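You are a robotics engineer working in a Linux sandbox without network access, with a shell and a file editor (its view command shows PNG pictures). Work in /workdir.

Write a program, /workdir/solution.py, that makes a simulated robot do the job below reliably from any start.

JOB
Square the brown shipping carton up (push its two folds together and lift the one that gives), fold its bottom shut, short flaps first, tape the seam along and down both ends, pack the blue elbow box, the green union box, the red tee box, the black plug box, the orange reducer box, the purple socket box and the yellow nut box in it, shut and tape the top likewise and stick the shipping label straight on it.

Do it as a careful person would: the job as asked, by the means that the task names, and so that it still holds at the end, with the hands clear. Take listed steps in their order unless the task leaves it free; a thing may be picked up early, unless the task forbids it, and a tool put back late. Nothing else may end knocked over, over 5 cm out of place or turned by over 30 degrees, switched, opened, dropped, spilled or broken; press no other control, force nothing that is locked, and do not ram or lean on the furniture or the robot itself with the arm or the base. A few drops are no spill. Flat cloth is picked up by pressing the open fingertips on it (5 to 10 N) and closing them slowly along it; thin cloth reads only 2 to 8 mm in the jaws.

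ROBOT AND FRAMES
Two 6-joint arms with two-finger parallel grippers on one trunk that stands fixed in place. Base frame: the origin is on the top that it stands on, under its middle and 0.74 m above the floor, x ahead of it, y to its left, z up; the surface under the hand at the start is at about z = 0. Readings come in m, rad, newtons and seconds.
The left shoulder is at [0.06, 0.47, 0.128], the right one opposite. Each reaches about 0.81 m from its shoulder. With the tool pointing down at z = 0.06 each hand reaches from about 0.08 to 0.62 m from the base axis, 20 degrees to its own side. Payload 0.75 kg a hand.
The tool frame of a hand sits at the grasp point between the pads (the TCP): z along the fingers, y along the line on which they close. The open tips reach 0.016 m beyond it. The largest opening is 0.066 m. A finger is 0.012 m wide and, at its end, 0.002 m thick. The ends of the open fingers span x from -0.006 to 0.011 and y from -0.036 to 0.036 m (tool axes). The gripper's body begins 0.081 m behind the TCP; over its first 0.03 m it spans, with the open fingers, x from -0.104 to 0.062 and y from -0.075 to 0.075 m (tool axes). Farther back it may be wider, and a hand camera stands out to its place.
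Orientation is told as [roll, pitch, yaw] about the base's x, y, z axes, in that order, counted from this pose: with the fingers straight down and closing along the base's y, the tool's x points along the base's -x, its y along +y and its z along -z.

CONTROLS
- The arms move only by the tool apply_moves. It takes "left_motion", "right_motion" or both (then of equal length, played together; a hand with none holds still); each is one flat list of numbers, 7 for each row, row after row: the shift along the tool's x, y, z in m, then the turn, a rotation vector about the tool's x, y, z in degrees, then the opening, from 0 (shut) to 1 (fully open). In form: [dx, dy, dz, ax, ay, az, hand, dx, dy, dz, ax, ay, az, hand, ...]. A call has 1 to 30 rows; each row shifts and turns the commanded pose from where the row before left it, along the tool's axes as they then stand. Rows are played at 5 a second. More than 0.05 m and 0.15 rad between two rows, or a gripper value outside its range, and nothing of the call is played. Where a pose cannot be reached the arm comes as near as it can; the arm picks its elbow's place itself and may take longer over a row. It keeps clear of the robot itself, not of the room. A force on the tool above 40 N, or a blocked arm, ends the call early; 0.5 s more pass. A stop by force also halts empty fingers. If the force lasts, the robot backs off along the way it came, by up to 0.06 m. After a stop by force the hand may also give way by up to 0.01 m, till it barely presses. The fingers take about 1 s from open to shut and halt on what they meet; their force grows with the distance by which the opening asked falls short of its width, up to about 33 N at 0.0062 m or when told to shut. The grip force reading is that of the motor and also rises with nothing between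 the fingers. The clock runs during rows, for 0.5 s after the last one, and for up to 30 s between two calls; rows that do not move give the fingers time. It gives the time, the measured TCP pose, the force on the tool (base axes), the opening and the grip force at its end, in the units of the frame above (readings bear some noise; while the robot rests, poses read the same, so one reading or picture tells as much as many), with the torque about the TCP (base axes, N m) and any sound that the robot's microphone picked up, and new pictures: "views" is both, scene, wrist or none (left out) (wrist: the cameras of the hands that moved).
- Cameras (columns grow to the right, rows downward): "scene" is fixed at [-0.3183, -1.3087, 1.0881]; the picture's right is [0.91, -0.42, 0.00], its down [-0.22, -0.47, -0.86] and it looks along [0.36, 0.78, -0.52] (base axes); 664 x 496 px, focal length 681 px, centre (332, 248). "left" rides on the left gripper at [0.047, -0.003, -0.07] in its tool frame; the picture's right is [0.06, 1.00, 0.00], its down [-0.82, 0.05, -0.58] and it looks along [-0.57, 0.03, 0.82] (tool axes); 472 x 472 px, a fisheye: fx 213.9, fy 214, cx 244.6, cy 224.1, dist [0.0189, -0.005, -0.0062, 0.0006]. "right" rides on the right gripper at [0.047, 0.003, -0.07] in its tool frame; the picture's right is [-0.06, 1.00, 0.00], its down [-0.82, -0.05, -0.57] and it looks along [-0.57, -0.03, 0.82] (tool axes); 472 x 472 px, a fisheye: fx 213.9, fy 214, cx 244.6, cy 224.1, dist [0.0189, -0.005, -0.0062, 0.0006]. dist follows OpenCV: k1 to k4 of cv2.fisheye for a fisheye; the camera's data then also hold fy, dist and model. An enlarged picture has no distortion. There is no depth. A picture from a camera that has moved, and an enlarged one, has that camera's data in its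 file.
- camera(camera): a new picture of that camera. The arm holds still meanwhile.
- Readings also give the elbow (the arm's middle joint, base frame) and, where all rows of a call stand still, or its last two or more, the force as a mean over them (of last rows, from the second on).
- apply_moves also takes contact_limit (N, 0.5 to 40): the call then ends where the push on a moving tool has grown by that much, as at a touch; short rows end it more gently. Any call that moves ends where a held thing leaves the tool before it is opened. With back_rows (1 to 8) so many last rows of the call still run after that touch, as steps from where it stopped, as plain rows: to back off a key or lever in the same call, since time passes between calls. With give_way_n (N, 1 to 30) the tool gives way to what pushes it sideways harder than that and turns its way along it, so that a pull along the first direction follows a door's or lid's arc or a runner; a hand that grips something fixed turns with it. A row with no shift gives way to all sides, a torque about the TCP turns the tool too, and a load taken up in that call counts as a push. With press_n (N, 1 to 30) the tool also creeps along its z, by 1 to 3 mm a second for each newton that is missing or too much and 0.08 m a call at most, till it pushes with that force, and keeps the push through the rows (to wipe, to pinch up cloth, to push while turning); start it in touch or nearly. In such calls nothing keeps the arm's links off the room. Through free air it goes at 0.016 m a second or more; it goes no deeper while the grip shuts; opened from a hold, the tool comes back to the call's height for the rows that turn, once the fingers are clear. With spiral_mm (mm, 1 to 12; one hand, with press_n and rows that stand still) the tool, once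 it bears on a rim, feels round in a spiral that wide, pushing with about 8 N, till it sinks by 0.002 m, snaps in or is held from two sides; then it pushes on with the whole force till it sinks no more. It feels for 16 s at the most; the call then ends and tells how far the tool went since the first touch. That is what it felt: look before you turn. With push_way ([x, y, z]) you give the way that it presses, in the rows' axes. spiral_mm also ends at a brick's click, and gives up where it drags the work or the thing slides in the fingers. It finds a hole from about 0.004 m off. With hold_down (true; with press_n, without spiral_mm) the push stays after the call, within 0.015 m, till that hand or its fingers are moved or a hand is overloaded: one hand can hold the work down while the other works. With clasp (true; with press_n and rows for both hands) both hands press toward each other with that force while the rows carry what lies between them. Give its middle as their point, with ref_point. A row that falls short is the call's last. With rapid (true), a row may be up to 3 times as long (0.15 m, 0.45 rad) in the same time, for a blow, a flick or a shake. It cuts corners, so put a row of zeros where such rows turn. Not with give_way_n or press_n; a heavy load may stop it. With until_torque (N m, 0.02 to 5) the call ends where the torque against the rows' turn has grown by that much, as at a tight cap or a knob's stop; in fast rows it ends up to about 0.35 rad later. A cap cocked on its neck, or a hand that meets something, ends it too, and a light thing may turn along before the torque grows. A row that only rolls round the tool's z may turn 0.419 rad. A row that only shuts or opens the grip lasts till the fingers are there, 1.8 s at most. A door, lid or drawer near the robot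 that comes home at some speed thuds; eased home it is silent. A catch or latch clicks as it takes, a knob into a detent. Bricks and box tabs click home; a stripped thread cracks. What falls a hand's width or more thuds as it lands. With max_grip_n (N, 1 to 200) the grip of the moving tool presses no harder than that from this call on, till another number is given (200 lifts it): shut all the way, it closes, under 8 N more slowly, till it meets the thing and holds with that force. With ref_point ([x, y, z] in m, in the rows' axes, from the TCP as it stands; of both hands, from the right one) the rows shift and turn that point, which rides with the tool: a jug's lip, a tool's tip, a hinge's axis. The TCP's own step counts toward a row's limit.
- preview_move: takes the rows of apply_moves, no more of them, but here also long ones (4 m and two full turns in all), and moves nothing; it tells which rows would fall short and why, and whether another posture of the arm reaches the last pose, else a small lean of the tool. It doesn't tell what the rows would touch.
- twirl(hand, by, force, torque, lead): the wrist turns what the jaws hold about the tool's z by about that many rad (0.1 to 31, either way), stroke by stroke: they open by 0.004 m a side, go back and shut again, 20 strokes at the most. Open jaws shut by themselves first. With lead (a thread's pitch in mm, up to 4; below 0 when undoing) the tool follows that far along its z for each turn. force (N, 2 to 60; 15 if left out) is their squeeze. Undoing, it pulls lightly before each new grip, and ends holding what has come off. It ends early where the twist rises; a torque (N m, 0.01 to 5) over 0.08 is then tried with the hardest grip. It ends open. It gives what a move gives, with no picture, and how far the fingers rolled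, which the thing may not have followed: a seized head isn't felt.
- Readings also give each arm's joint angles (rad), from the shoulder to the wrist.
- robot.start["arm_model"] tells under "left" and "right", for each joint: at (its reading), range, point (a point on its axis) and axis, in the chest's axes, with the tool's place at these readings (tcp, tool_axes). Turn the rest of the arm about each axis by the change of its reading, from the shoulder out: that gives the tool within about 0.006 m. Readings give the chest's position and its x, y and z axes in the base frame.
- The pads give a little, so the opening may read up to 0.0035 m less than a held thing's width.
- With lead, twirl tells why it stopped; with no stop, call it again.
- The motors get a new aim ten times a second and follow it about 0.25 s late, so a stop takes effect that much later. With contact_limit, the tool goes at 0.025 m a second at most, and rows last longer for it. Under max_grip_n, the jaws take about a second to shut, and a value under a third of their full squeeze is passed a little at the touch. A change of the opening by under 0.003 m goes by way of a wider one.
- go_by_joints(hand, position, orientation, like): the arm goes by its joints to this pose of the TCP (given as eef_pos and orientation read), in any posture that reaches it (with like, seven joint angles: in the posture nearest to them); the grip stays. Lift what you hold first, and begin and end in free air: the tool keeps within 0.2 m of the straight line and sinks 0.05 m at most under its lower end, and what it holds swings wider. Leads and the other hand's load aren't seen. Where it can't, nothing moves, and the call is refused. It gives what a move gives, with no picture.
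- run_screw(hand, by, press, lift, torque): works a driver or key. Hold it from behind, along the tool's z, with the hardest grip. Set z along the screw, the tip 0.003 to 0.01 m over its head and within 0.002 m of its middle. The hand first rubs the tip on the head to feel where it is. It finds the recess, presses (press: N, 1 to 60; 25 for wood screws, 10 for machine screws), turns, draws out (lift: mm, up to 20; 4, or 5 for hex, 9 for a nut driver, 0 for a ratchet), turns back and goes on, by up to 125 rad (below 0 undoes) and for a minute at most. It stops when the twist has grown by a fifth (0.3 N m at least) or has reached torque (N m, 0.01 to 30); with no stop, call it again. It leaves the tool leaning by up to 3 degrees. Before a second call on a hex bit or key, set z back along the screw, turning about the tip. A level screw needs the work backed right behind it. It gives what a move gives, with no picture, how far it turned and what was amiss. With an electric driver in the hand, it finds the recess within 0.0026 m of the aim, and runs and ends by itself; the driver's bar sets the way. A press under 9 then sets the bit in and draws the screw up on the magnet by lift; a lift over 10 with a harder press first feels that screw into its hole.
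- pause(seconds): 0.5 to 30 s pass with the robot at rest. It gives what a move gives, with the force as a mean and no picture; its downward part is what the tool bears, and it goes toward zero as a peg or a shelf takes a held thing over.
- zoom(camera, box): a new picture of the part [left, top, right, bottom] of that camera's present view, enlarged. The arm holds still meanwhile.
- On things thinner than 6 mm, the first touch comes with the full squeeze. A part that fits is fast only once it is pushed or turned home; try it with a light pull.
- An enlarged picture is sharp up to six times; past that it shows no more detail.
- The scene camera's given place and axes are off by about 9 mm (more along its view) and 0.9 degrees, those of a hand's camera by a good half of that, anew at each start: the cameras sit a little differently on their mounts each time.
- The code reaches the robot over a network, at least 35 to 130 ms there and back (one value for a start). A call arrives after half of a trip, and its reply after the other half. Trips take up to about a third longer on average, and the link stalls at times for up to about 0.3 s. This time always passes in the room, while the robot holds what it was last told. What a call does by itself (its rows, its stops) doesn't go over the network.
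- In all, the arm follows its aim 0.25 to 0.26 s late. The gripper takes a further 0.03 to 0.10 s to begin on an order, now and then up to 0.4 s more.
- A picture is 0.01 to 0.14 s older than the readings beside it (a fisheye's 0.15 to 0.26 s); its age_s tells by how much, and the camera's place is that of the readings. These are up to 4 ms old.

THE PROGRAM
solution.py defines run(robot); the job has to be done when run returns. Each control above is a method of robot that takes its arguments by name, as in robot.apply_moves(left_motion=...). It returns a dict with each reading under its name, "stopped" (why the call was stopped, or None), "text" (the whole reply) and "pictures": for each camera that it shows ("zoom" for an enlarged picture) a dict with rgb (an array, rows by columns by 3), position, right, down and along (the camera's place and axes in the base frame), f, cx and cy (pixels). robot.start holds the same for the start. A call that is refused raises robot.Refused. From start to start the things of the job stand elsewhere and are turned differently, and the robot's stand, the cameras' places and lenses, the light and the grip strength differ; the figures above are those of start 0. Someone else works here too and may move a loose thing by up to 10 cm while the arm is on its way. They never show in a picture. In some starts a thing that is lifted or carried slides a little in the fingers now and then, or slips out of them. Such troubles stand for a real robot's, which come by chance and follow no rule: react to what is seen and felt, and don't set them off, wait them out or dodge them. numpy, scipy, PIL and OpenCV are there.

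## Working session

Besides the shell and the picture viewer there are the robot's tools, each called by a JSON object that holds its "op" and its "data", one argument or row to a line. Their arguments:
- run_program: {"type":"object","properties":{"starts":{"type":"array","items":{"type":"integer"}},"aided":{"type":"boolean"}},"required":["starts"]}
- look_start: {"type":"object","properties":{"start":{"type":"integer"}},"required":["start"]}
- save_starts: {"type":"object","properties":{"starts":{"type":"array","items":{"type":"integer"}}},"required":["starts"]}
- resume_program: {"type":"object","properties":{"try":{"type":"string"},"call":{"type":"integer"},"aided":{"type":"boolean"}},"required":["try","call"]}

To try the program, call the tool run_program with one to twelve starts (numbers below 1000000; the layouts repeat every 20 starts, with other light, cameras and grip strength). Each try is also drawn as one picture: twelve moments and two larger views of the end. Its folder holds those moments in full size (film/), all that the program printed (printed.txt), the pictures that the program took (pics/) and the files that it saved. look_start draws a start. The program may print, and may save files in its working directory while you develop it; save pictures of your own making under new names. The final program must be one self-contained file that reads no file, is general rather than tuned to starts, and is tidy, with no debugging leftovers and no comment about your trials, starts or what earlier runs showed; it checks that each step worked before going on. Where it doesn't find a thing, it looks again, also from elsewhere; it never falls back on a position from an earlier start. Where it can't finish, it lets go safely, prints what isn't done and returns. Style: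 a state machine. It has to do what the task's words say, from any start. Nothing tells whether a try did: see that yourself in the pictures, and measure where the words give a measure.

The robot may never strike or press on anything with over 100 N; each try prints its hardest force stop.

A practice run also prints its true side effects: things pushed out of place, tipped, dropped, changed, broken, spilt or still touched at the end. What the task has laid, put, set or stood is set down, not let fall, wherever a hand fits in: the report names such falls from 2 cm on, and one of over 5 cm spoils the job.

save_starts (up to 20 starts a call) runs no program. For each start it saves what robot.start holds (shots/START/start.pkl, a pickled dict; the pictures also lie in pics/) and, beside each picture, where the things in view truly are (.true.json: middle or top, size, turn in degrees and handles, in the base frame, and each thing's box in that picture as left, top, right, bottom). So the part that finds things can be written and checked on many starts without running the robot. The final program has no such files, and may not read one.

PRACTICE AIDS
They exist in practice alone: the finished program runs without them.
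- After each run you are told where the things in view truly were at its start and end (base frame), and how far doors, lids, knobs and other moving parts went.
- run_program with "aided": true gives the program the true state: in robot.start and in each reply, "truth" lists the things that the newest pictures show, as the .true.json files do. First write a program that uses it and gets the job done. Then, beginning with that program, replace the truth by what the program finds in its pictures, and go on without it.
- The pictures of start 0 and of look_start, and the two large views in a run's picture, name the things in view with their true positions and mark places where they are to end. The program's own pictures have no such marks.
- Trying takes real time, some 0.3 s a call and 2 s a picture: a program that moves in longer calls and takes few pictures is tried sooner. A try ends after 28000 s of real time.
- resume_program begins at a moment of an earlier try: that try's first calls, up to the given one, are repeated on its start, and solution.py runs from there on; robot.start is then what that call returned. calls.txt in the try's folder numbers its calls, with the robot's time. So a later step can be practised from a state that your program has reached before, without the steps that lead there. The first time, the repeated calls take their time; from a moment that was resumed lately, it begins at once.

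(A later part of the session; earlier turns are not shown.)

```bash
cd /workdir && cat src/h_handwork.py src/m_tape.py
```

```text
# ---------------------------------------------------------------- what all the skills share

BENCH_MIDDLE = np.array([0.3, 0.0, 0.0])


def vantage(target, azimuth, pitch, distance, roll=0.0, opening=FULL_OPENING):
    """The pose from which a hand's camera sees a point just clear of the fingers."""
    sight = heading(azimuth, pitch)
    R = rot(sight * roll * DEG) @ frame(sight, heading(azimuth + 90)) @ turn(1, 15 * DEG)
    return Pose(target - distance * sight - R @ CAMERA_AT["left"], R, opening)


def rolled(R, flip):
    return R @ HALF_ROLL if flip else R


class Script:
    """Named stages of poses for one or both hands."""

    def __init__(self, arms, stages, variants):
        self.arms, self.stages, self.variants = arms, stages, variants

    def run(self, *names, step=0.012, slack=None, must=True):
        """Play stages; slack is how far a hand may be held back at the end of each before it counts as jammed."""
        for name in names:
            paths = {h: stages[name] for h, stages in self.stages.items() if stages.get(name)}
            self.arms.follow(step=step, must=must, **paths)
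            for h in paths:
                if slack and norm(self.arms.held_back(h)) > slack:
                    self.arms.learn_from_jam(h)
                    raise Trouble(f"the {h} hand jammed at '{name}'")


class Handwork:
    def __init__(self, robot):
        self.robot, self.belief = robot, Belief()
        self.arms = Arms(robot, self.belief)
        self.eyes = Eyes(robot, self.arms)

    def open_to(self, openings):
        changed = {h: opening for h, opening in openings.items()
                   if abs(opening - self.arms.opening[h]) > 0.001 and not self.belief.held_by(h)}
        if changed:
            self.arms.grip(**changed)

    def go(self, choices):
        """Travel to the first poses of the choices. An idle arm that is in the way steps aside."""
        self.open_to({h: choice.option[1][0].opening for h, choice in choices.items()})
        pace = 0.6 if "gun" in self.belief.holder or "label" in self.belief.holder else 1.0
        goals = {h: choice.start for h, choice in choices.items()}
        for h, choice in choices.items():
            if OTHER[h] not in choices:
                room = Room(self.arms, h)
                if ball_gaps(room.balls(choice.postures, choice.openings), room.other).min() < 0.05:
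                    self.rest(OTHER[h])
        try:
            self.arms.travel(pace, **goals)
        except NoPath:
            self.rest(*HANDS)
            self.arms.travel(pace, **goals)

    def rest(self, *hands):
        """Bring hands out of the way, each over its own side of the bench."""
        for h in hands:
            spots = [(0.01 * k, [Pose(np.array([x, y * SIDE[h], z]), turn(1, -lean * DEG) @ FINGERS_DOWN, self.arms.opening[h])])
                     for k, (z, x, y, lean) in enumerate(itertools.product((0.24, 0.3), (0.36, 0.3), (0.42, 0.36), (20, 45)))]
            choice = self.arms.choose({h: spots}, other=False)[h]
            self.arms.travel(0.6 if self.belief.held_by(h) else 1.0, **{h: choice.start})

    def face(self, target, hands, attempt=0, distance=0.3, pitch=45):
        """Turn hand cameras on a point, from another side at each attempt."""
        options = {}
        for h in hands:
            bearing = azimuth_of(target - SHOULDER[h]) + (0, 30, -30, 55)[attempt % 4] * SIDE[h]
            options[h] = [(abs(aside) / 200 + abs(steeper) / 150 + abs(share - 1),
                           [vantage(target, bearing + aside, min(88, pitch + steeper), share * distance)])
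                          for aside in (0, -25, 25, -55, 55) for steeper in (0, 15, -15, 35) for share in (1, 0.8, 1.2)]
        self.go(self.arms.choose(options, other=False))

    def glance(self, name, hands, guesses=()):
        """Look at a thing from where the hands are, and with the scene camera."""
        radius = 0.24 if name in ("carton", "gun") else 0.14
        views = [self.eyes.look(h) for h in hands] + [self.eyes.close_up(self.belief.pose(name)[0], radius)]
        return self.eyes.study(views, guesses=guesses)

    def inspect(self, name, hands=HANDS, guesses=(), pitch=45):
        """Step back and look a thing over; if it does not show, look from elsewhere."""
        for attempt in range(4):
            target = self.belief.pose(name)[0]
            self.face(target + 0.3 * target[2] * Z, hands, attempt, pitch=pitch)
            match = self.glance(name, hands, guesses)
            if match.confirms(name):
                return match
            self.eyes.tumbled.add(name)
            if name != "carton" and attempt and self.search(name):
                return self.glance(name, hands)
        raise Trouble(f"the {name} is not to be seen")

    def search(self, name):
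        """Look the whole bench over for a thing."""
        spots = [np.array([x, y, 0.0]) for y in (0.38, 0.15, -0.2, -0.42) for x in (0.08, 0.25, 0.48)]
        usual = self.belief.pose(name)[0] if name in self.belief else np.array([0.3, 0.35 if name in BOXES else -0.3, 0])
        if self.seen(name, "scene"):
            return True
        for spot in sorted(spots, key=lambda spot: norm(spot - usual)):
            hand = "left" if spot[1] > 0 else "right"
            hand = OTHER[hand] if self.belief.held_by(hand) else hand
            try:
                self.face(spot, [hand], pitch=60)
            except Trouble:
                continue
            if self.seen(name, hand):
                return True
        return False

    def seen(self, name, camera):
        views = [self.eyes.look(camera)]
        return self.eyes.seek(name, views) and self.eyes.study(views).confirms(name)

    def options(self, maker, variants):
        """Options for Arms.choose from a maker of stages; the two hands' stages are padded to equal length."""
        made = {h: [(cost, maker(h, *variant), variant) for cost, *variant in variants[h]] for h in variants}
        samples = [made[h][0][1] for h in made]
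        lengths = {name: max(len(stages.get(name, ())) for stages in samples) for name in max(samples, key=len)}

        def flatten(stages):
            poses = []
            for name, length in lengths.items():
                poses += stages.get(name, [])
                poses += poses[-1:] * (length - len(stages.get(name, ())))
            return poses

        return {h: [(cost, flatten(stages), variant) for cost, stages, variant in made[h]] for h in made}

    def score(self, maker, variants, ignore=(), touch=()):
        """How well the best of the variants suits the arms; -1 if none does."""
        try:
            return min(choice.score for choice in self.arms.choose(self.options(maker, variants), ignore, touch, False).values())
        except Trouble:
            return -1

    def easiest(self, maker, alternatives, ignore=(), touch=()):
        return max(alternatives, key=lambda variants: self.score(maker, variants, ignore, touch))

    def script(self, maker, variants):
        return Script(self.arms, {h: maker(h, *variant) for h, variant in variants.items()}, variants)

    def prepare(self, name, maker, variants, ignore=(), touch=None):
        """Choose how the hands work on a thing, go to the first poses, and aim anew after a last look.

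        The maker gives a hand's stages for a variant; variants lists (cost, *variant) for each hand.
        """
        for _ in range(4):
            choices = self.arms.choose(self.options(maker, variants), ignore, touch or [name], other=False)
            self.go(choices)
            self.glance(name, list(variants))
            if name in self.eyes.unsure:
                self.inspect(name, list(variants))
                continue
            script = self.script(maker, {h: choice.option[2] for h, choice in choices.items()})
            if all(steps_between(choice.option[1][0], script.stages[h]["hover"][0], 0.02, 8 * DEG) == 1
                   for h, choice in choices.items()):
                return script
        raise Trouble(f"the {name} does not stay in one place")

    def withdraw(self, hand, distance=0.07):
        """Draw a hand back from whatever it is at, by the first way that the arm can go."""
        pose = self.arms.pose(hand)
        back = -pose.R[:, 2]
        ways = (Z, back + 0.7 * Z) if self.belief.held_by(hand) else (back + 0.7 * Z, Z, back)
        for share, way in itertools.product((1, 0.5), ways):
            try:
                return self.arms.follow(must=False, **{hand: [Pose(pose.p + share * distance * unit(way))]})
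            except Trouble:
                continue
        return False

    def bear_down(self, hands, depth, least=0.012):
        """Lower fingertips that are near a surface until their aim lies this deep in it."""
        for _ in range(4):
            lacking = {h: depth - self.arms.held_back(h)[2] for h in hands}
            if max(abs(value) for value in lacking.values()) < 0.0013:
                return
            self.arms.follow(step=0.004, **{h: [Pose(self.arms.pose(h).p - np.clip(value, -least, least) * Z)]
                                            for h, value in lacking.items()})


# ---------------------------------------------------------------- taping

GUN_GRIP, GUN_OPENING, HANDLE = np.array([-0.053, -0.017, 0]), 0.046, 0.024
GUN_IN_HAND = turn(1, 25 * DEG) @ FINGERS_DOWN @ HALF_ROLL
GUN_HELD = as_state(-GUN_IN_HAND.T @ GUN_GRIP, GUN_IN_HAND.T)
GUN_UPRIGHT = np.column_stack([-Z, X, -Y])
GUN_CORNERS = np.vstack([solid.corners + place for solid, place in zip(MODELS["gun"].solids, MODELS["gun"].places)])
GUN_WAYS = [(abs(turned) / 60 + abs(swivel) / 400, turned, swivel, toward) for turned in (0, 4, -4, 8, -8, 13, -13, 18, -18)
            for swivel, toward in ((0, -90), (0, 90), (-60, -30), (-80, 0), (65, 20))]


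def gun_rising(p, G, swivel, toward):
    """Poses of the gun from lying flat to hanging free. Lifted flat it would twist in the pads,
    so it is swivelled to suit the wrist and tipped over while the bench still bears it."""
    swivelled = turn(2, swivel * DEG) @ G
    axis = cross(Z, heading(azimuth_of(swivelled[:, 0]) + toward))
    axes = [turn(2, share * swivel * DEG) @ G for share in (0, 0.33, 0.66, 1)]
    axes += [rot(axis * angle * DEG) @ swivelled for angle in (16, 32, 48, 64)]
    poses = [(p * FLAT + (0.002 - (GUN_CORNERS @ R.T)[:, 2].min()) * Z, R) for R in axes]
    return poses + [(poses[-1][0] + 0.06 * Z, axes[-1])]


class Taping(Folding):
    def gun_grip(self, hand, turned, swivel, toward):
        """Take the lying gun by its handle. Fingers that come askew keep off the roll and first squeeze the gun straight."""
        p, G = self.belief.pose("gun")
        shy = 0.0005 * max(0, -turned) * X
        first, G = p + G @ (GUN_GRIP - shy), turn(2, turned * DEG) @ G
        point, R = first + G @ shy, G @ GUN_IN_HAND
        return {"hover": [Pose(first - 0.1 * R[:, 2], R, GUN_OPENING)],
                "down": [Pose(first - back * R[:, 2], R, GUN_OPENING) for back in (0.04, 0)],
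                "straighten": [Pose(first, R, 0.0)] * 2 + [Pose(first, R, 0.034)] * 2 + [Pose(point, R, 0.034)],
                "lift": [Pose(p + G @ GUN_GRIP, G @ GUN_IN_HAND, 0.0)
                         for p, G in gun_rising(point - G @ GUN_GRIP, G, swivel, toward)]}

    def pick_gun(self):
        arms, belief = self.arms, self.belief
        self.inspect("gun", ["right"])
        options = self.options(self.gun_grip, {"right": GUN_WAYS})["right"]
        with belief.supposing():
            belief["gun"][:], belief.holder["gun"] = GUN_HELD, "right"
            choices = arms.rate("right", options, Room(arms, "right", other=False), 4, least=0.006)
        script = self.prepare("gun", self.gun_grip, {"right": [(-choice.score, *choice.option[2]) for choice in choices]})
        if "gun" not in self.dropped and (self.gun_home is None or norm(belief.pose("gun")[0] - self.gun_left_at) > 0.025):
            self.gun_home = belief.pose("gun")
            self.gun_left_at = self.gun_home[0]
        script.run("down", step=0.015, slack=0.009)
        if script.variants["right"][0] < 0:
            script.run("straighten")
        arms.grip(right=0.0)
        if not HANDLE - 0.006 < arms.width("right") < HANDLE + 0.005:
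            arms.grip(right=GUN_OPENING)
            belief.loosen("gun", JUST_FOUND)
            raise Trouble("the gun's handle was missed")
        arms.hold("gun", "right", np.zeros(6))
        belief.set("gun", GUN_HELD, [0.003, 0.0005, 0.002, 0.004, 0.01, 0.01])
        script.run("lift", step=0.012)

    def doubt_gun(self, angle):
        """The gun can pivot between the pads."""
        state = self.belief["gun"]
        self.belief.loosen("gun", [0.002, 0, 0.002])
        self.belief.stretch("gun", np.r_[cross(Y, state[:3]), 0, 0, 1] * angle * DEG)

    def gun_return(self, hand, turned, swivel, toward):
        """The way back down. A gun that has pivoted is set on its nose, and the bench turns it straight."""
        p, G = self.gun_home[0], turn(2, turned * DEG) @ self.gun_home[1]
        if toward is None:
            nose = ROLLER - GUN_WIDTH / 2 * Z
            down = [Pose(p + G @ (nose + turn(1, droop * DEG) @ (GUN_GRIP - nose)) + 0.002 * Z, G @ GUN_IN_HAND, 0.0)
                    for droop in (75, 60, 45, 30, 15, 0)]
            hover = down[0]._replace(p=down[0].p + 0.05 * Z)
        else:
            hover, *down = [self.holding("gun", *pose) for pose in gun_rising(p, G, swivel, toward)[::-1]]
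        opened = down[-1]._replace(opening=GUN_OPENING)
        return {"hover": [hover], "down": down[:1] * (8 - len(down)) + down, "open": [opened] * 2,
                "leave": [opened._replace(p=opened.p - 0.1 * opened.R[:, 2])]}

    def put_gun_back(self):
        belief = self.belief
        self.doubt_gun(6)
        ways = GUN_WAYS + [(1 + abs(turned) / 60, turned, 0, None) for turned in (0, 8, -8, 18, -18)]
        script = self.prepare("gun", self.gun_return, {"right": ways})
        script.run("down", step=0.012)
        belief.let_go("gun", JUST_FOUND)
        belief.set("gun", as_state(self.gun_home[0], turn(2, script.variants["right"][0] * DEG) @ self.gun_home[1]), JUST_FOUND)
        script.run("open", "leave", step=0.02)
        if not self.glance("gun", ["right"]).confirms("gun"):
            self.inspect("gun", ["right"])
        self.gun_left_at = belief.pose("gun")[0]
        self.dropped.discard("gun")

    def gun_stroke(self, twist):
        """The roller runs up the far end, along the seam and down the near end. It hops the edges, on which it would
        catch. Against the ends the gun gives in the fingers, so there the hand is twisted further to press it on."""
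        site = self.site("left")

        def at(s, z, tilt=0, twist=0, w=0.0):
            G = site.R @ turn(1, -tilt * DEG) @ GUN_UPRIGHT
            pose = self.holding("gun", site.top(s, w, ROLLER_RADIUS + 0.001 + z) - G @ ROLLER, G)
            return pose._replace(R=rot(site.R[:, 1] * twist * DEG) @ pose.R)

        def on_seam(s, tilt=0):
            return at(s, -0.01, tilt, w=-0.006)

        return {"hover": [at(0.17, 0.06)], "hold": [], "lower": [at(0.15, 0, 4), at(0.141, -0.052, 8)],
                "touch": [at(0.12, -0.052, 8)], "stick": [at(0.12, -0.052, 8, twist)],
                "climb": [at(0.12, -0.048, 8, twist + 3), at(0.12, -0.011, 8, twist + 3), at(0.114, 0.014, 3)],
                "edge": [at(0.096, 0.015), on_seam(0.093), on_seam(0.075)], "aside": [],
                "along": [on_seam(-0.08)], "anchor": [], "over": [on_seam(-0.105, 12), on_seam(-0.12, 18)],
                "tilt": [at(-0.132, -0.008, 26), at(-0.146, -0.008, 36)],
                "meet": [at(-0.14, -0.011, 52), at(-0.122, -0.014, 52)],
                "down": [at(-0.122, -0.014, 52, -twist - 4), at(-0.122, -0.046, 52, -twist - 4)],
                "off": [at(-0.134, -0.03, 52, -twist / 2)],
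                "tear": [at(-0.15, 0.04, 25), at(-0.11, 0.08, 6)], "leave": [at(-0.06, 0.09)]}

    def steadying(self, flip, azimuth, aside, pitch):
        """The left hand first holds the flaps shut, and then the carton down."""
        site = self.site("left")
        first = np.clip(self.folds()[0].min(), 42, 90)

        def across(fold, lift=0.0):
            inward, up = swung(fold, 0.055, 0.003)
            return tip_pose(site.by_long(HALF, up + lift + 0.005, 0), site.axes(azimuth, 60, 180 * flip),
                            min(FULL_OPENING, 2 * (HALF - inward) - 0.003))

        def beside(z, out=0.0):
            return tip_pose(site.top(0.02, 0.058 + out, z), site.axes(aside, pitch, 180 * flip), 0.0)

        return {"hover": [across(first, 0.05)],
                "hold": [across(first, 0.01), across(first), across((first + 90) / 2), across(90), across(90, -0.012)],
                "aside": [across(90, 0.02), across(90, 0.06), beside(0.06, 0.025)],
                "anchor": [beside(0.02), beside(-0.013)], "leave": [beside(0.06, 0.025)]}

    def stroking(self, hand, *variant):
        return self.gun_stroke(*variant) if hand == "right" else self.steadying(*variant)

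    STROKES = {"right": [(0, 14)],
               "left": [(abs(azimuth) / 150 + abs(aside + 50) / 150 + (pitch - 45) / 150, flip, azimuth, aside, pitch)
                        for flip in (0, 1) for azimuth in (0, -12) for aside in (-50, -65, -35) for pitch in (45, 57)]}

    def tape(self):
        """One strip. The sound of the unwinding tape tells that it has taken."""
        arms = self.arms
        self.doubt_gun(8)
        script = self.prepare("carton", self.stroking, self.STROKES, UPPER_FLAPS)
        if "gun" in self.eyes.unsure:
            raise Trouble("the gun does not sit in the fingers as it should")
        self.expect_flaps(90, 90, 89, doubt=1, shift=0.006)
        script.run("hold", step=0.01, slack=0.02)
        script.run("lower", step=0.02, slack=0.015)
        arms.heard = ""
        script.run("touch", step=0.008)
        for twist in range(6, 27, 4):
            script.stages["right"] = self.gun_stroke(twist)
            script.run("stick")
            if "rip" in arms.heard:
                break
        else:
            script.run("touch", "lower", "hover", step=0.016)
            raise Trouble("the tape did not take on the far end")
        script.run("climb", "edge", step=0.008)
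        self.eyes.sealed, self.eyes.doubts = True, []
        script.run("aside", step=0.02)
        script.run("along", "anchor", "over", "tilt", step=0.008)
        for more in (0, 5, 10):
            script.stages["right"] = self.gun_stroke(twist + more)
            arms.heard = ""
            script.run("meet", "down", "off", step=0.008)
            if "rip" in arms.heard:
                break
        script.run("tear", "leave", step=0.016)

    def tape_cover(self, views):
        """The shares of the seam, and of a tail down either end, on which the pictures show tape."""
        site, covers = self.site("left"), []
        lines = [(Z, [site.top(s, 0) for s in np.linspace(-0.1, 0.1, 21)])]
        lines += [(end * site.R[:, 0], [site.top(end * (END + CARD / 2), 0, -z) for z in np.linspace(0.012, 0.038, 7)])
                  for end in (1, -1)]
        for normal, line in lines:
            points = np.array(line)[:, None] + np.array([-0.04, -0.011, 0.011, 0.04])[:, None] * site.R[:, 1]
            taped = np.zeros(len(line), bool)
            for view in views:
                pixels = view.pixels(points)
                rgb = view.sample(pixels)
                seen = (view.shows(pixels) & (unit(view.p - points) @ normal > 0.25) & (robot_likeness(rgb) < 0.5)).all(axis=1)
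                tint = np.log(rgb[..., 0] + 0.02) - np.log(rgb[..., 2] + 0.02)
                taped |= seen & (np.abs(tint[:, [1, 2]] - tint[:, [0, 3]]).min(axis=1) > 0.17)
            covers.append(taped.mean())
        return covers

    def tape_holds(self):
        """Look at the carton from both ends: does tape run all along the seam and down the ends?"""
        options = {}
        for h in HANDS:
            site = self.site(h)
            options[h] = [(abs(aside) / 120 + abs(pitch - 45) / 80 + abs(distance - 0.22) * 4,
                           [vantage(site.top(-END, 0), azimuth_of(site.R[:, 0]) + aside, pitch, distance)])
                          for aside in (0, 20, -20, 40, -40) for pitch in (45, 35, 55) for distance in (0.22, 0.17)]
        self.go(self.arms.choose(options, other=False))
        views = [self.eyes.look(h) for h in HANDS] + [self.eyes.close_up(self.belief.pose("carton")[0], 0.24)]
        if not self.eyes.study(views).confirms("carton"):
            self.eyes.sealed = False
            raise Trouble("the carton is not as expected")
        return min(self.tape_cover(views)) > 0.84
```

```bash
cd /workdir && cat src/k_squaring.py src/n_turning.py src/o_packing.py
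```

```text
# ---------------------------------------------------------------- squaring the carton up

FLAT_LENGTH, FLAT_DEPTH = LENGTH + WIDTH, 2 * ON_FLAPS
RAISED, OVERFOLD, SQUARE_ENOUGH = 80, 48, 75
POP_FORCE, WRIST_YIELD = 23.0, 0.45


def placed(points, place):
    """Points of the carton's frame, for a place (x, y, azimuth in degrees)."""
    return points @ turn(2, place[2] * DEG).T + [place[0], place[1], 0]


def place_of(state):
    return np.array([state[0], state[1], state[3] / DEG])


def standing_carton(place, upright, long=0, short=0, skew=np.pi / 2):
    """The state of the carton on its shut bottom, or else bottom up on its straight top flaps."""
    return np.r_[place[:2], ON_BOTTOM if upright else ON_FLAPS, place[2] * DEG, 0, 0, skew,
                 np.array([long, short] * 2 + [90 * upright] * 4) * DEG]


def carton_noise(shift=0.0, yaw=0.0, skew=0.0, upper=(0, 0, 0, 0), tilt=0.0, lift=0.0):
    return np.r_[shift, shift, lift, np.array([yaw, tilt, tilt, skew, *upper]) * DEG]


class Squaring(Carrying):
    def obstacles(self):
        return self.belief.solids([n for n in ("feeder", "leaflet", "gun") if n in self.belief
                                   and n not in self.belief.holder]) + FIXTURES

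    def work_plots(self):
        return [plot(np.r_[self.goal_place[:2], 0], (self.goal_place[2] + turned) * DEG, 0.36, 0.2) for turned in (0, 45, 90, 135)]

    def flat_plots(self, place):
        """The bench that is needed for sliding the flat carton to a place and for the left hand beside it."""
        start = place_of(self.belief["carton"])
        stops = [start + t * (place - start) for t in (0.25, 0.6, 1)]
        plots = [plot(np.r_[stop[:2], 0], stop[2] * DEG, FLAT_LENGTH + 0.012, FLAT_DEPTH + 0.012) for stop in stops]
        return plots + [plot(placed(-(FLAT_LENGTH / 2 + 0.06) * X, place), place[2] * DEG, 0.13, 0.05)]

    def flat_place(self):
        """Where the flat carton is best opened: near where it lies, with room for both hands at its folds."""
        belief, obstacles = self.belief, self.obstacles()
        start, outline = place_of(belief["carton"]), rim(FLAT_LENGTH, FLAT_DEPTH, 0.008)
        boxes = np.array([belief.pose(name)[0] for name in BOXES])
        now = gaps_to(placed(outline, start), obstacles).min()
        ranked = []
        for place in [start, *map(np.array, itertools.product((0.27, 0.3, 0.33), np.arange(0, 0.25, 0.02), range(-110, -69, 10)))]:
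            gaps = [gaps_to(placed(outline, start + t * (place - start)), obstacles).min() for t in (0.2, 0.5, 1)]
            beside = gaps_to(placed(np.array([[FLAT_LENGTH / 2 + 0.08, 0, 0.05]]), place), obstacles)[0]
            if min(gaps) > min(now, 0.008) - 0.002 and gaps[2] > 0.012 and beside > 0.03:
                moved = norm((place - start) / [0.2, 0.2, 50])
                ranked.append((moved + 0.5 * (moved > 0) + 0.25 * (gaps_to(boxes, self.flat_plots(place)) < 0.03).sum(), place))
        best = None
        for cost, place in sorted(ranked, key=lambda r: r[0])[:120]:
            if best is not None and cost > best[0]:
                break
            flat = lying_carton(place, place[2] * DEG, FOLDED_FLAT)
            opened = lying_carton(placed(-WIDTH / 2 * X, place), place[2] * DEG, 85 * DEG)
            score = self.score(lambda h, *v: self.squaring(h, *v, flat), self.FLIPS, ("carton", *BOXES))
            if score < 0:
                continue
            cost += 2.5 * (max(0, 0.75 - score) + np.clip(0.6 - self.ease_of_standing_up(opened), 0, 0.5))
            if best is None or cost < best[0]:
                best = cost, place
        if best is None:
            raise Trouble("there is no room to open the carton")
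        return best[1]

    def sliding(self, hand, lean, roll, goal):
        start = place_of(self.belief["carton"])

        def at(t, z):
            place = start + t * (goal - start)
            R = turn(2, place[2] * DEG) @ turn(1, -lean * SIDE[hand] * DEG) @ turn(2, roll * DEG) @ FINGERS_DOWN
            return tip_pose(placed(np.array([-0.105 * SIDE[hand], 0, z]), place), R, 0.03)

        top = 2 * CARD + 0.001
        return {"hover": [at(0, 0.08)], "down": [at(0, 0.03), at(0, top)],
                "slide": [at(t, top) for t in (0.5, 1)], "leave": [at(1, 0.08)]}

    def slide_flat(self, goal):
        """Drag the flat carton with both hands' fingertips pressed on it."""
        arms = self.arms
        variants = [(abs(lean - 15) / 100, lean, roll, goal) for lean in (15, 0, 25) for roll in (0, 180, 90, -90)]
        script = self.prepare("carton", self.sliding, dict.fromkeys(HANDS, variants))
        script.run("down")
        self.bear_down(HANDS, 0.0035)
        sunk = {h: arms.pose(h).p[2] - script.stages[h]["down"][-1].p[2] for h in HANDS}
        state = self.belief["carton"]
        way = norm(goal[:2] - state[:2])
        self.belief.loosen("carton", carton_noise(0.005 + 0.1 * way, 3))
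        state[[0, 1, 3]] = goal * [1, 1, DEG]
        arms.follow(step=0.01, **{h: [pose._replace(p=pose.p + sunk[h] * Z) for pose in script.stages[h]["slide"]] for h in HANDS})
        script.run("leave", step=0.025)
        self.inspect("carton")

    def make_room(self):
        """Carry boxes aside and slide the flat carton to where both of its folds can be reached."""
        goal = self.flat_place()
        for _ in range(3):
            self.clear_boxes(self.flat_plots(goal) + self.work_plots())
            if norm((place_of(self.belief["carton"]) - goal) / [0.015, 0.012, 5]) < 1:
                return
            self.slide_flat(goal)
        raise Trouble("the flat carton does not slide to its place")

    FLIPS = dict.fromkeys(HANDS, [(0, False), (0, True)])

    def squaring(self, hand, flip, state=None, height=0.008, push=0.012, bench=0.0):
        """The left fingertips stand as a stop at one fold; the right ones push the other fold and lift it."""
        state = self.belief["carton"] if state is None else state
        u = heading(state[3] / DEG)
        left_fold = state[:3] * FLAT - (LENGTH + WIDTH * np.cos(state[SKEW])) / 2 * u + bench * Z
        pivot = left_fold + (LENGTH - 0.007) * u
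        R = rolled(frame(heading(state[3] / DEG + 90 - 90 * SIDE[hand], 55), -u), flip)

        def at(origin, along, z):
            return tip_pose(origin + along * u + z * Z, R, 0.0)

        def arc(radius, angles):
            return [at(pivot, radius * np.cos(a * DEG), radius * np.sin(a * DEG)) for a in angles]

        if hand == "left":
            over = arc(LENGTH + 0.001, 180 - np.linspace(0, OVERFOLD, 9))
            return {"hover": [at(left_fold, -0.012, 0.07)], "down": [at(left_fold, -0.008, 0.02), at(left_fold, -0.008, 0.0)],
                    "over": over[1:-1], "farther": over[-1:], "back": over[-2::-1], "leave": [at(left_fold, -0.035, 0.07), at(left_fold, -0.03, 0.15)]}
        fold = pivot + WIDTH * np.cos(state[SKEW]) * u
        upright = arc(0.143, [RAISED])[0]
        pressed = height + WRIST_YIELD * push
        return {"hover": [at(fold, 0.025, 0.07)], "down": [at(fold, 0.025, 0.02), at(fold, 0.025, 0.0)],
                "meet": [at(fold, 0.025, height + 0.003), at(fold, 0.025, height), at(fold, 0.001, height)],
                "push": [at(fold, -push, pressed)],
                "lift": [at(fold, -push - d, pressed + z) for d, z in ((0.001, 0.012), (0.003, 0.028), (0.006, 0.04))],
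                "undo": [at(fold, -0.002, height + 0.01), at(fold, 0.007, height + 0.002), at(fold, 0.025, height + 0.002)],
                "raise": arc(0.143, (30, 45, 60, 70)), "brace": [upright], "over": [], "farther": [], "back": [],
                "away": [upright._replace(p=upright.p + 0.05 * u)],
                "leave": [upright._replace(p=upright.p + 0.06 * u + 0.04 * Z)]}

    def expect_lying(self, left_fold, skew, doubt):
        """The carton lies on its front wall, opened to about this angle."""
        belief = self.belief
        yaw = belief["carton"][3]

        def state(angle):
            return lying_carton(left_fold + (LENGTH + WIDTH * np.cos(angle * DEG)) / 2 * heading(yaw / DEG), yaw, angle * DEG)

        belief.set("carton", state(skew), np.r_[carton_noise(0.004, 2, 0.5, [0.5] * 4, 0.3, 0.001), np.full(4, 0.01)])
        belief.stretch("carton", (state(skew + doubt) - state(skew - doubt)) / 2)
        return state

    def pop(self, variants, bench, left_fold):
        """Push the folds together and lift the right one, with the fingertips at one height after another."""
        flat = self.belief["carton"].copy()
        for height in (0.008, 0.0062, 0.0097, 0.0045):
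            push = 0.012
            for stages in (("meet", "push"), ("push",), ("push",)):
                script = self.script(lambda h, flip: self.squaring(h, flip, flat, height, push, bench[h]), variants)
                script.run(*stages, step=0.005)
                lacking = POP_FORCE - self.arms.reply["right_contact_force"] @ heading(flat[3] / DEG)
                if lacking < 2 or push >= 0.028:
                    break
                push = min(0.028, push + lacking / 1000)
            script.run("lift", step=0.005)
            lying = self.expect_lying(left_fold, 18, 5)
            self.glance("carton", ["right"], guesses=[lying(2), lying(9), lying(28)])
            if self.belief["carton"][SKEW] > 7 * DEG:
                return script
            script.run("undo", step=0.008)
            self.expect_lying(left_fold, 2, 1)
        raise Trouble("the fold did not give")

    def square(self):
        """Push the folds together, lift the one that gives, and bend the walls past square so that they stay."""
        arms, belief = self.arms, self.belief
        script = self.prepare("carton", self.squaring, self.FLIPS)
        script.run("down")
        self.bear_down(HANDS, 0.002)
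        bench = {h: (arms.pose(h).p + arms.pose(h).R @ TIP_AT + arms.held_back(h))[2] for h in HANDS}
        left_fold = (arms.pose("left").p + arms.pose("left").R @ TIP_AT) * FLAT
        if belief["carton"][SKEW] < 7 * DEG:
            script = self.pop(script.variants, bench, left_fold)
        self.expect_lying(left_fold, RAISED, 10)
        script.run("raise", step=0.01)
        for hold in (0.5, 30, 0.5):
            script.run("brace", "over")
            script.run("farther", step=0.005, must=False)
            arms.pause(hold)
            script.run("back", "away")
        script.run("leave", step=0.025)
        lying = self.expect_lying(left_fold, RAISED, 6)
        self.inspect("carton", guesses=[lying(angle) for angle in (2, 30, 50, 65)])
        if belief["carton"][SKEW] < SQUARE_ENOUGH * DEG:
            raise Trouble("the carton did not stay square")

    PINCHES = {"left": [(abs(slant - 45) / 60, flip, slant) for flip in (False, True) for slant in (45, 55, 35, 65, 72)]}

    def standing_up(self, hand, flip, slant, state=None):
        """Pinch the uppermost of the near flaps and swing the carton up onto its far flaps."""
        state = self.belief["carton"] if state is None else state
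        goal, skew = self.goal_place, state[SKEW]
        grip = np.array([WIDTH / 2 * np.cos(skew) - 0.025, WIDTH / 2 * np.sin(skew) + CARD / 2, LONG_HINGE + 0.044])
        foot = np.array([0, -state[2], -ON_FLAPS])
        first = state[:3] + attitude(state) @ foot
        last = placed(foot * FLAT, goal)

        def at(t, lift, opening, back=0.0):
            R = turn(2, state[3] + t * wrap(goal[2] * DEG - state[3])) @ turn(0, (1 - t) * np.pi / 2)
            dip = 8 * DEG * max(0, 1 - 3 * t)
            fingers = np.array([np.cos(slant * DEG), -np.sin(dip), -np.sin(slant * DEG)])
            tool_R = R @ rolled(frame(fingers, Y), flip)
            return Pose(first + t * (last - first) + lift * Z + R @ (grip - foot) - back * tool_R[:, 2], tool_R, opening)

        return {"hover": [at(0, 0, 0.05, 0.085)], "in": [at(0, 0, 0.05)],
                "swing": [at(t, 0.02, 0.0) for t in np.arange(1, 10) / 9], "down": [at(1, -0.001, 0.0)],
                "open": [at(1, 0, 0.045)] * 2, "leave": [at(1, 0.03, 0.045, 0.07)]}

    def ease_of_standing_up(self, state):
        return self.score(lambda hand, *variant: self.standing_up(hand, *variant, state), self.PINCHES, ("carton", *BOXES))

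    def stand_up(self):
        arms, belief = self.arms, self.belief
        self.rest("right")
        script = self.prepare("carton", self.standing_up, self.PINCHES, ignore=[("carton", i) for i in range(12)])
        script.run("in", step=0.02, slack=0.008)
        arms.grip(left=0.0)
        if not 0.001 < arms.width("left") < 0.007:
            arms.grip(left=0.05)
            raise Trouble("the flap was missed")
        lying = belief["carton"].copy()
        standing = standing_carton(self.goal_place, False, skew=lying[SKEW])
        belief.set("carton", standing, np.r_[carton_noise(0.008, 5, 4, [2] * 4, 0.3, 0.001), np.full(4, 0.02)])
        self.eyes.doubts = [lying]
        script.run("swing", step=0.02)
        script.run("down", "open", "leave", step=0.015)
        self.inspect("carton")
        if abs(belief["carton"][4]) > 10 * DEG:
            raise Trouble("the carton does not stand")


# ---------------------------------------------------------------- moving the carton between both hands

CARTON_PARTS = [("carton", part) for part in range(12)]
WORK_PLACE, TURNING_PLACE = np.array([0.33, -0.025, -52]), np.array([0.31, -0.04, 0.23])
CLASP_BELOW, SQUEEZE = 0.011, 0.01


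class Turning(Taping):
    def clasping(self, hand, flip, slant, steep, way, goal):
        """The open fingertips press on both end walls and carry the carton to a place, rolling it over on the way."""
        state = self.belief["carton"]
        first, azimuth = state[:3] - CLASP_BELOW * Z * (-1 if self.upright() else 1), state[3] / DEG
        last = np.r_[goal[:2], ON_BOTTOM + CLASP_BELOW if way else first[2]]

        def at(middle, azimuth, pitch=steep, roll=0.0, gap=-SQUEEZE):
            site = Site(np.r_[middle, azimuth * DEG], hand)
            R = rot(heading(azimuth) * slant * DEG) @ site.axes(0, pitch, roll * SIDE[hand] + 180 * flip)
            return tip_pose(site.point(-END - CARD / 2 - gap - 0.006 * np.sin(pitch * DEG), 0, 0), R, FULL_OPENING)

        def toward(low, azimuth, t, share, roll):
            return at(low + t * (TURNING_PLACE - low), azimuth + t * (-85 - azimuth), share * steep, roll)

        swing, turned = ((0, 1), (0.3, 1), (0.6, 1), (1, 0.9), (1, 0.45)), 180 * way
        if way:
            carry = ([toward(first + 0.09 * Z, azimuth, t, share, 0) for t, share in swing]
                     + [at(TURNING_PLACE, -85, 0, way * roll) for roll in range(0, 181, 20)]
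                     + [toward(last + 0.075 * Z, goal[2], t, share, turned) for t, share in swing[::-1]])
        else:
            carry = [at(first + t * (last - first) + 0.008 * Z, azimuth + t * wrap(goal[2] - azimuth, 360)) for t in (0, 0.5, 1)]
        return {"hover": [at(first + 0.05 * Z, azimuth, gap=0.035)], "meet": [at(first, azimuth, gap=0.02)],
                "squeeze": [at(first, azimuth)], "carry": carry, "down": [at(last - 0.004 * Z, goal[2], roll=turned)],
                "leave": [at(last, goal[2], roll=turned, gap=0.018), at(last + 0.07 * Z, goal[2], roll=turned, gap=0.035)]}

    @staticmethod
    def clasps(way, goal):
        return dict.fromkeys(HANDS, [(abs(slant) / 200 + (steep - 44) / 25, flip, slant, steep, way, goal) for flip in (0, 1)
                                     for slant in (0, 20, -20, 35, -35, 50, -50) for steep in (44, 52)])

    def carry_carton(self, goal, ways):
        """Bring the carton to a place: rolled over by one of the ways (1, -1), or as it is (0)."""
        belief = self.belief
        ignore = CARTON_PARTS + self.packed
        variants = self.easiest(self.clasping, [self.clasps(way, goal) for way in ways], ignore)
        script = self.prepare("carton", self.clasping, variants, ignore)
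        script.run("meet", step=0.016, slack=0.012)
        script.run("squeeze", step=0.008)
        before = belief["carton"].copy()
        after = standing_carton(goal, True, skew=np.pi - before[SKEW])
        if ways == (0,):
            after[2], after[4:] = before[2], before[4:]
        belief.set("carton", after, np.r_[carton_noise(0.008, 4, 1.5, [1.5] * 4, 0.2, 0.001), np.full(4, 0.01)])
        self.eyes.doubts = [before]
        for name in set(self.packed) & set(belief.things()):
            p, R = belief.pose(name)
            moved = turn(2, after[3] - before[3])
            belief.set(name, as_state(after[:3] + moved @ (p - before[:3]), moved @ R), JUST_FOUND)
        script.run("carry", step=0.016)
        script.run("down", "leave", step=0.012)
        self.inspect("carton")

    def upright(self):
        return bool(self.belief["carton"][2] < (ON_BOTTOM + ON_FLAPS) / 2)

    def ease(self, job, place, upright):
        """The planner's score for folding or taping with the carton at a place; -1 if it cannot be done there."""
        belief = self.belief
        with belief.supposing():
            if job == "fold":
                steps = [(self.creasing, self.CREASES, (0, 0), SHORT_FLAPS), (self.straddling, self.STRADDLES, (0, CREASED), UPPER_FLAPS)]
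            else:
                steps = [(self.stroking, self.STROKES, (SPRUNG_BACK, TUCKED), UPPER_FLAPS)]
                belief["gun"][:], belief.holder["gun"] = GUN_HELD, "right"
            scores = []
            for maker, variants, folds, flaps in steps:
                belief["carton"][:] = standing_carton(place, upright, *folds)
                scores.append(self.score(maker, variants, [*flaps, *BOXES], ["carton"]))
            return min(scores)

    def ease_of_carrying(self, place, ways):
        """The planner's score for carrying the carton to a place by one of the ways; with none, for taking it up there."""
        with self.belief.supposing():
            if not ways:
                self.belief["carton"][:] = standing_carton(place, False)
            ignore = CARTON_PARTS + (self.packed if ways else list(BOXES))
            return max(self.score(self.clasping, self.clasps(way, place), ignore) for way in ways or (0,))

    def choose_place(self, jobs, upright, ways=(), wanted=0.75):
        """Find where the carton stands free and suits the first of the jobs, and the others too if possible."""
        obstacles = self.obstacles() + self.belief.solids([n for n in BOXES if ways and n not in self.packed])
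        outline = np.vstack([rim(2 * END, 2 * HALF, z) for z in (0.01, 0.06)]
                            + [rim(2 * END, 2 * HALF + 2 * FLAP - 0.02, 0.11)] * upright)
        ranked = []
        for place in map(np.array, itertools.product(np.arange(0.29, 0.38, 0.02), np.arange(-0.06, 0.11, 0.02), range(-74, -33, 4))):
            gap = gaps_to(placed(outline, place), obstacles).min()
            if gap > 0.01:
                ranked.append((0.1 * norm((place - WORK_PLACE) / [0.04, 0.05, 10]) + 25 * max(0, 0.03 - gap), place))
        best = np.inf, None
        for cost, place in sorted(ranked, key=lambda r: r[0])[:200]:
            for weight, job in zip((3, 1), jobs):
                if cost < best[0]:
                    cost += weight * max(0, wanted - self.ease(job, place, upright))
            if cost < best[0]:
                carrying = self.ease_of_carrying(place, ways)
                cost += 12 if carrying == -1 else 2 * max(0, 0.4 - carrying)
            best = min(best, (cost, place), key=lambda r: r[0])
        if best[0] > 12:
            raise Trouble("there is no room to work on the carton")
        return best[1]

    def suit_carton_to(self, *jobs):
        """Shift the carton if the first of the jobs is hard to do where it stands, or has proved so."""
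        place, upright = place_of(self.belief["carton"]), self.upright()
        ease = self.ease(jobs[0], place, upright)
        if ease < 0.35 or self.cramped:
            goal = self.choose_place(jobs[:1] if self.cramped else jobs, upright, (0,), 0.95 if self.cramped else 0.75)
            if self.cramped or self.ease(jobs[0], goal, upright) > ease + 0.15:
                self.cramped = False
                self.carry_carton(goal, (0,))

    def suit_lying_carton(self):
        """Shift the opened carton if the left hand cannot well stand it up from where it lies."""
        state = self.belief["carton"]
        best = self.ease_of_standing_up(state) + 0.15, None
        if best[0] > 0.4:
            return
        obstacles, outline = self.obstacles() + self.belief.solids(BOXES), rim(LENGTH + 0.02, FLAT_DEPTH, 0.03)
        for place in map(np.array, itertools.product((0.27, 0.3, 0.33), (0.1, 0.13, 0.16, 0.19), (-100, -90, -80))):
            if gaps_to(placed(outline, place), obstacles).min() > 0.012:
                ease = self.ease_of_standing_up(lying_carton(place, place[2] * DEG, state[SKEW]))
                if ease > best[0]:
                    best = max(best, (min(ease, self.ease_of_carrying(place, (0,)) + 0.3), place), key=lambda r: r[0])
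        if best[1] is not None:
            self.carry_carton(best[1], (0,))


# ---------------------------------------------------------------- packing

SLOTS = [(s, w) for w in (-0.033, 0.033) for s in (0.028, -0.028)]


class Packing(Turning):
    def in_carton(self, name):
        return name not in self.belief.holder and name not in self.eyes.unsure and self.eyes.over_carton(self.belief.pose(name)[0])

    def level_at(self, s, w):
        """The height of what lies in the carton under a box that is set down here."""
        site = self.site("left")
        points = site.point(s, w, 0) * FLAT + rim(0.03, 0.046, 1.0, 3) @ site.R.T
        solids = self.belief.solids(self.packed)
        return max([CARTON_FLOOR] + [1 - cast(point, -Z[None], solids)[0][0] for point in points if solids])

    def packing(self, hand, name, slot, lean, righted):
        """Boxes go in across the seam, with the hand's camera over the nearer long wall."""
        site, (s, w) = self.site("left"), slot
        down = frame(-Z, np.sign(w) * site.R[:, 0])
        held = down @ attitude(self.belief[name])
        _, narrow, level = stance(held)
        level = turn(2, wrap(azimuth_of(site.R[:, 0]) - azimuth_of(level[:, narrow]), 180) * DEG) @ level
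        spot = site.point(s, w, 0) * FLAT
        outward = cross(unit((spot - SHOULDER[hand]) * FLAT), Z) * DEG
        R = rot(lean * outward) @ rot(righted * rotvec(level @ held.T)) @ held
        place = self.holding(name, spot + (self.level_at(s, w) + np.abs(R[2]) @ BOX_SIZE / 2 + 0.003) * Z, R)
        opened = min(FULL_OPENING, self.arms.width(hand) + 0.012)
        hover = Pose(site.middle * FLAT + 0.235 * Z, rot((22 + lean / 2) * outward) @ place.R, 0.0)
        above = Pose(place.p * FLAT + 0.145 * Z, rot((4 + lean / 2) * outward) @ place.R, 0.0)
        return {"hover": [hover], "above": [above, Pose(place.p + 0.03 * Z, place.R, 0.0)], "down": [place],
                "open": [place._replace(opening=opened)] * 2,
                "leave": [above._replace(opening=opened), hover._replace(opening=opened)]}

    def pack_box(self, name):
        belief = self.belief
        if name not in belief.holder:
            if name in self.eyes.unsure:
                return self.inspect(name, ["left"])
            if not self.can_grip(name):
                return self.take_box_aside(name, self.carton_plots())
            self.pick_box(name)
        levels = [self.level_at(*slot) for slot in SLOTS]
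        variants = [(20 * (level - min(levels)) + 0.02 * k + lean / 30 + 0.5 * (1 - righted), name, slot, lean, righted)
                    for k, (slot, level) in enumerate(zip(SLOTS, levels)) if level < min(levels) + 0.02
                    for lean in (0, 5, 10, 15) for righted in (1, 0.5, 0)]
        belief.loosen(name, IN_HAND * [1, 0.2, 1, 0.3, 0.3, 3])
        script = self.prepare("carton", self.packing, {"left": variants}, touch=["carton", *self.packed])
        floor = self.level_at(*script.variants["left"][1])
        script.run("above", step=0.02, slack=0.012)
        script.run("down", step=0.012)
        self.set_free(name, floor)
        script.run("open", "leave", step=0.025)
        if not self.eyes.study([self.eyes.look("left")]).confirms(name):
            self.inspect(name, ["left"], pitch=80)

    def carton_plots(self):
        state = self.belief["carton"]
        return [plot(state, state[3], LENGTH + 0.14, WIDTH + 0.24)]
```

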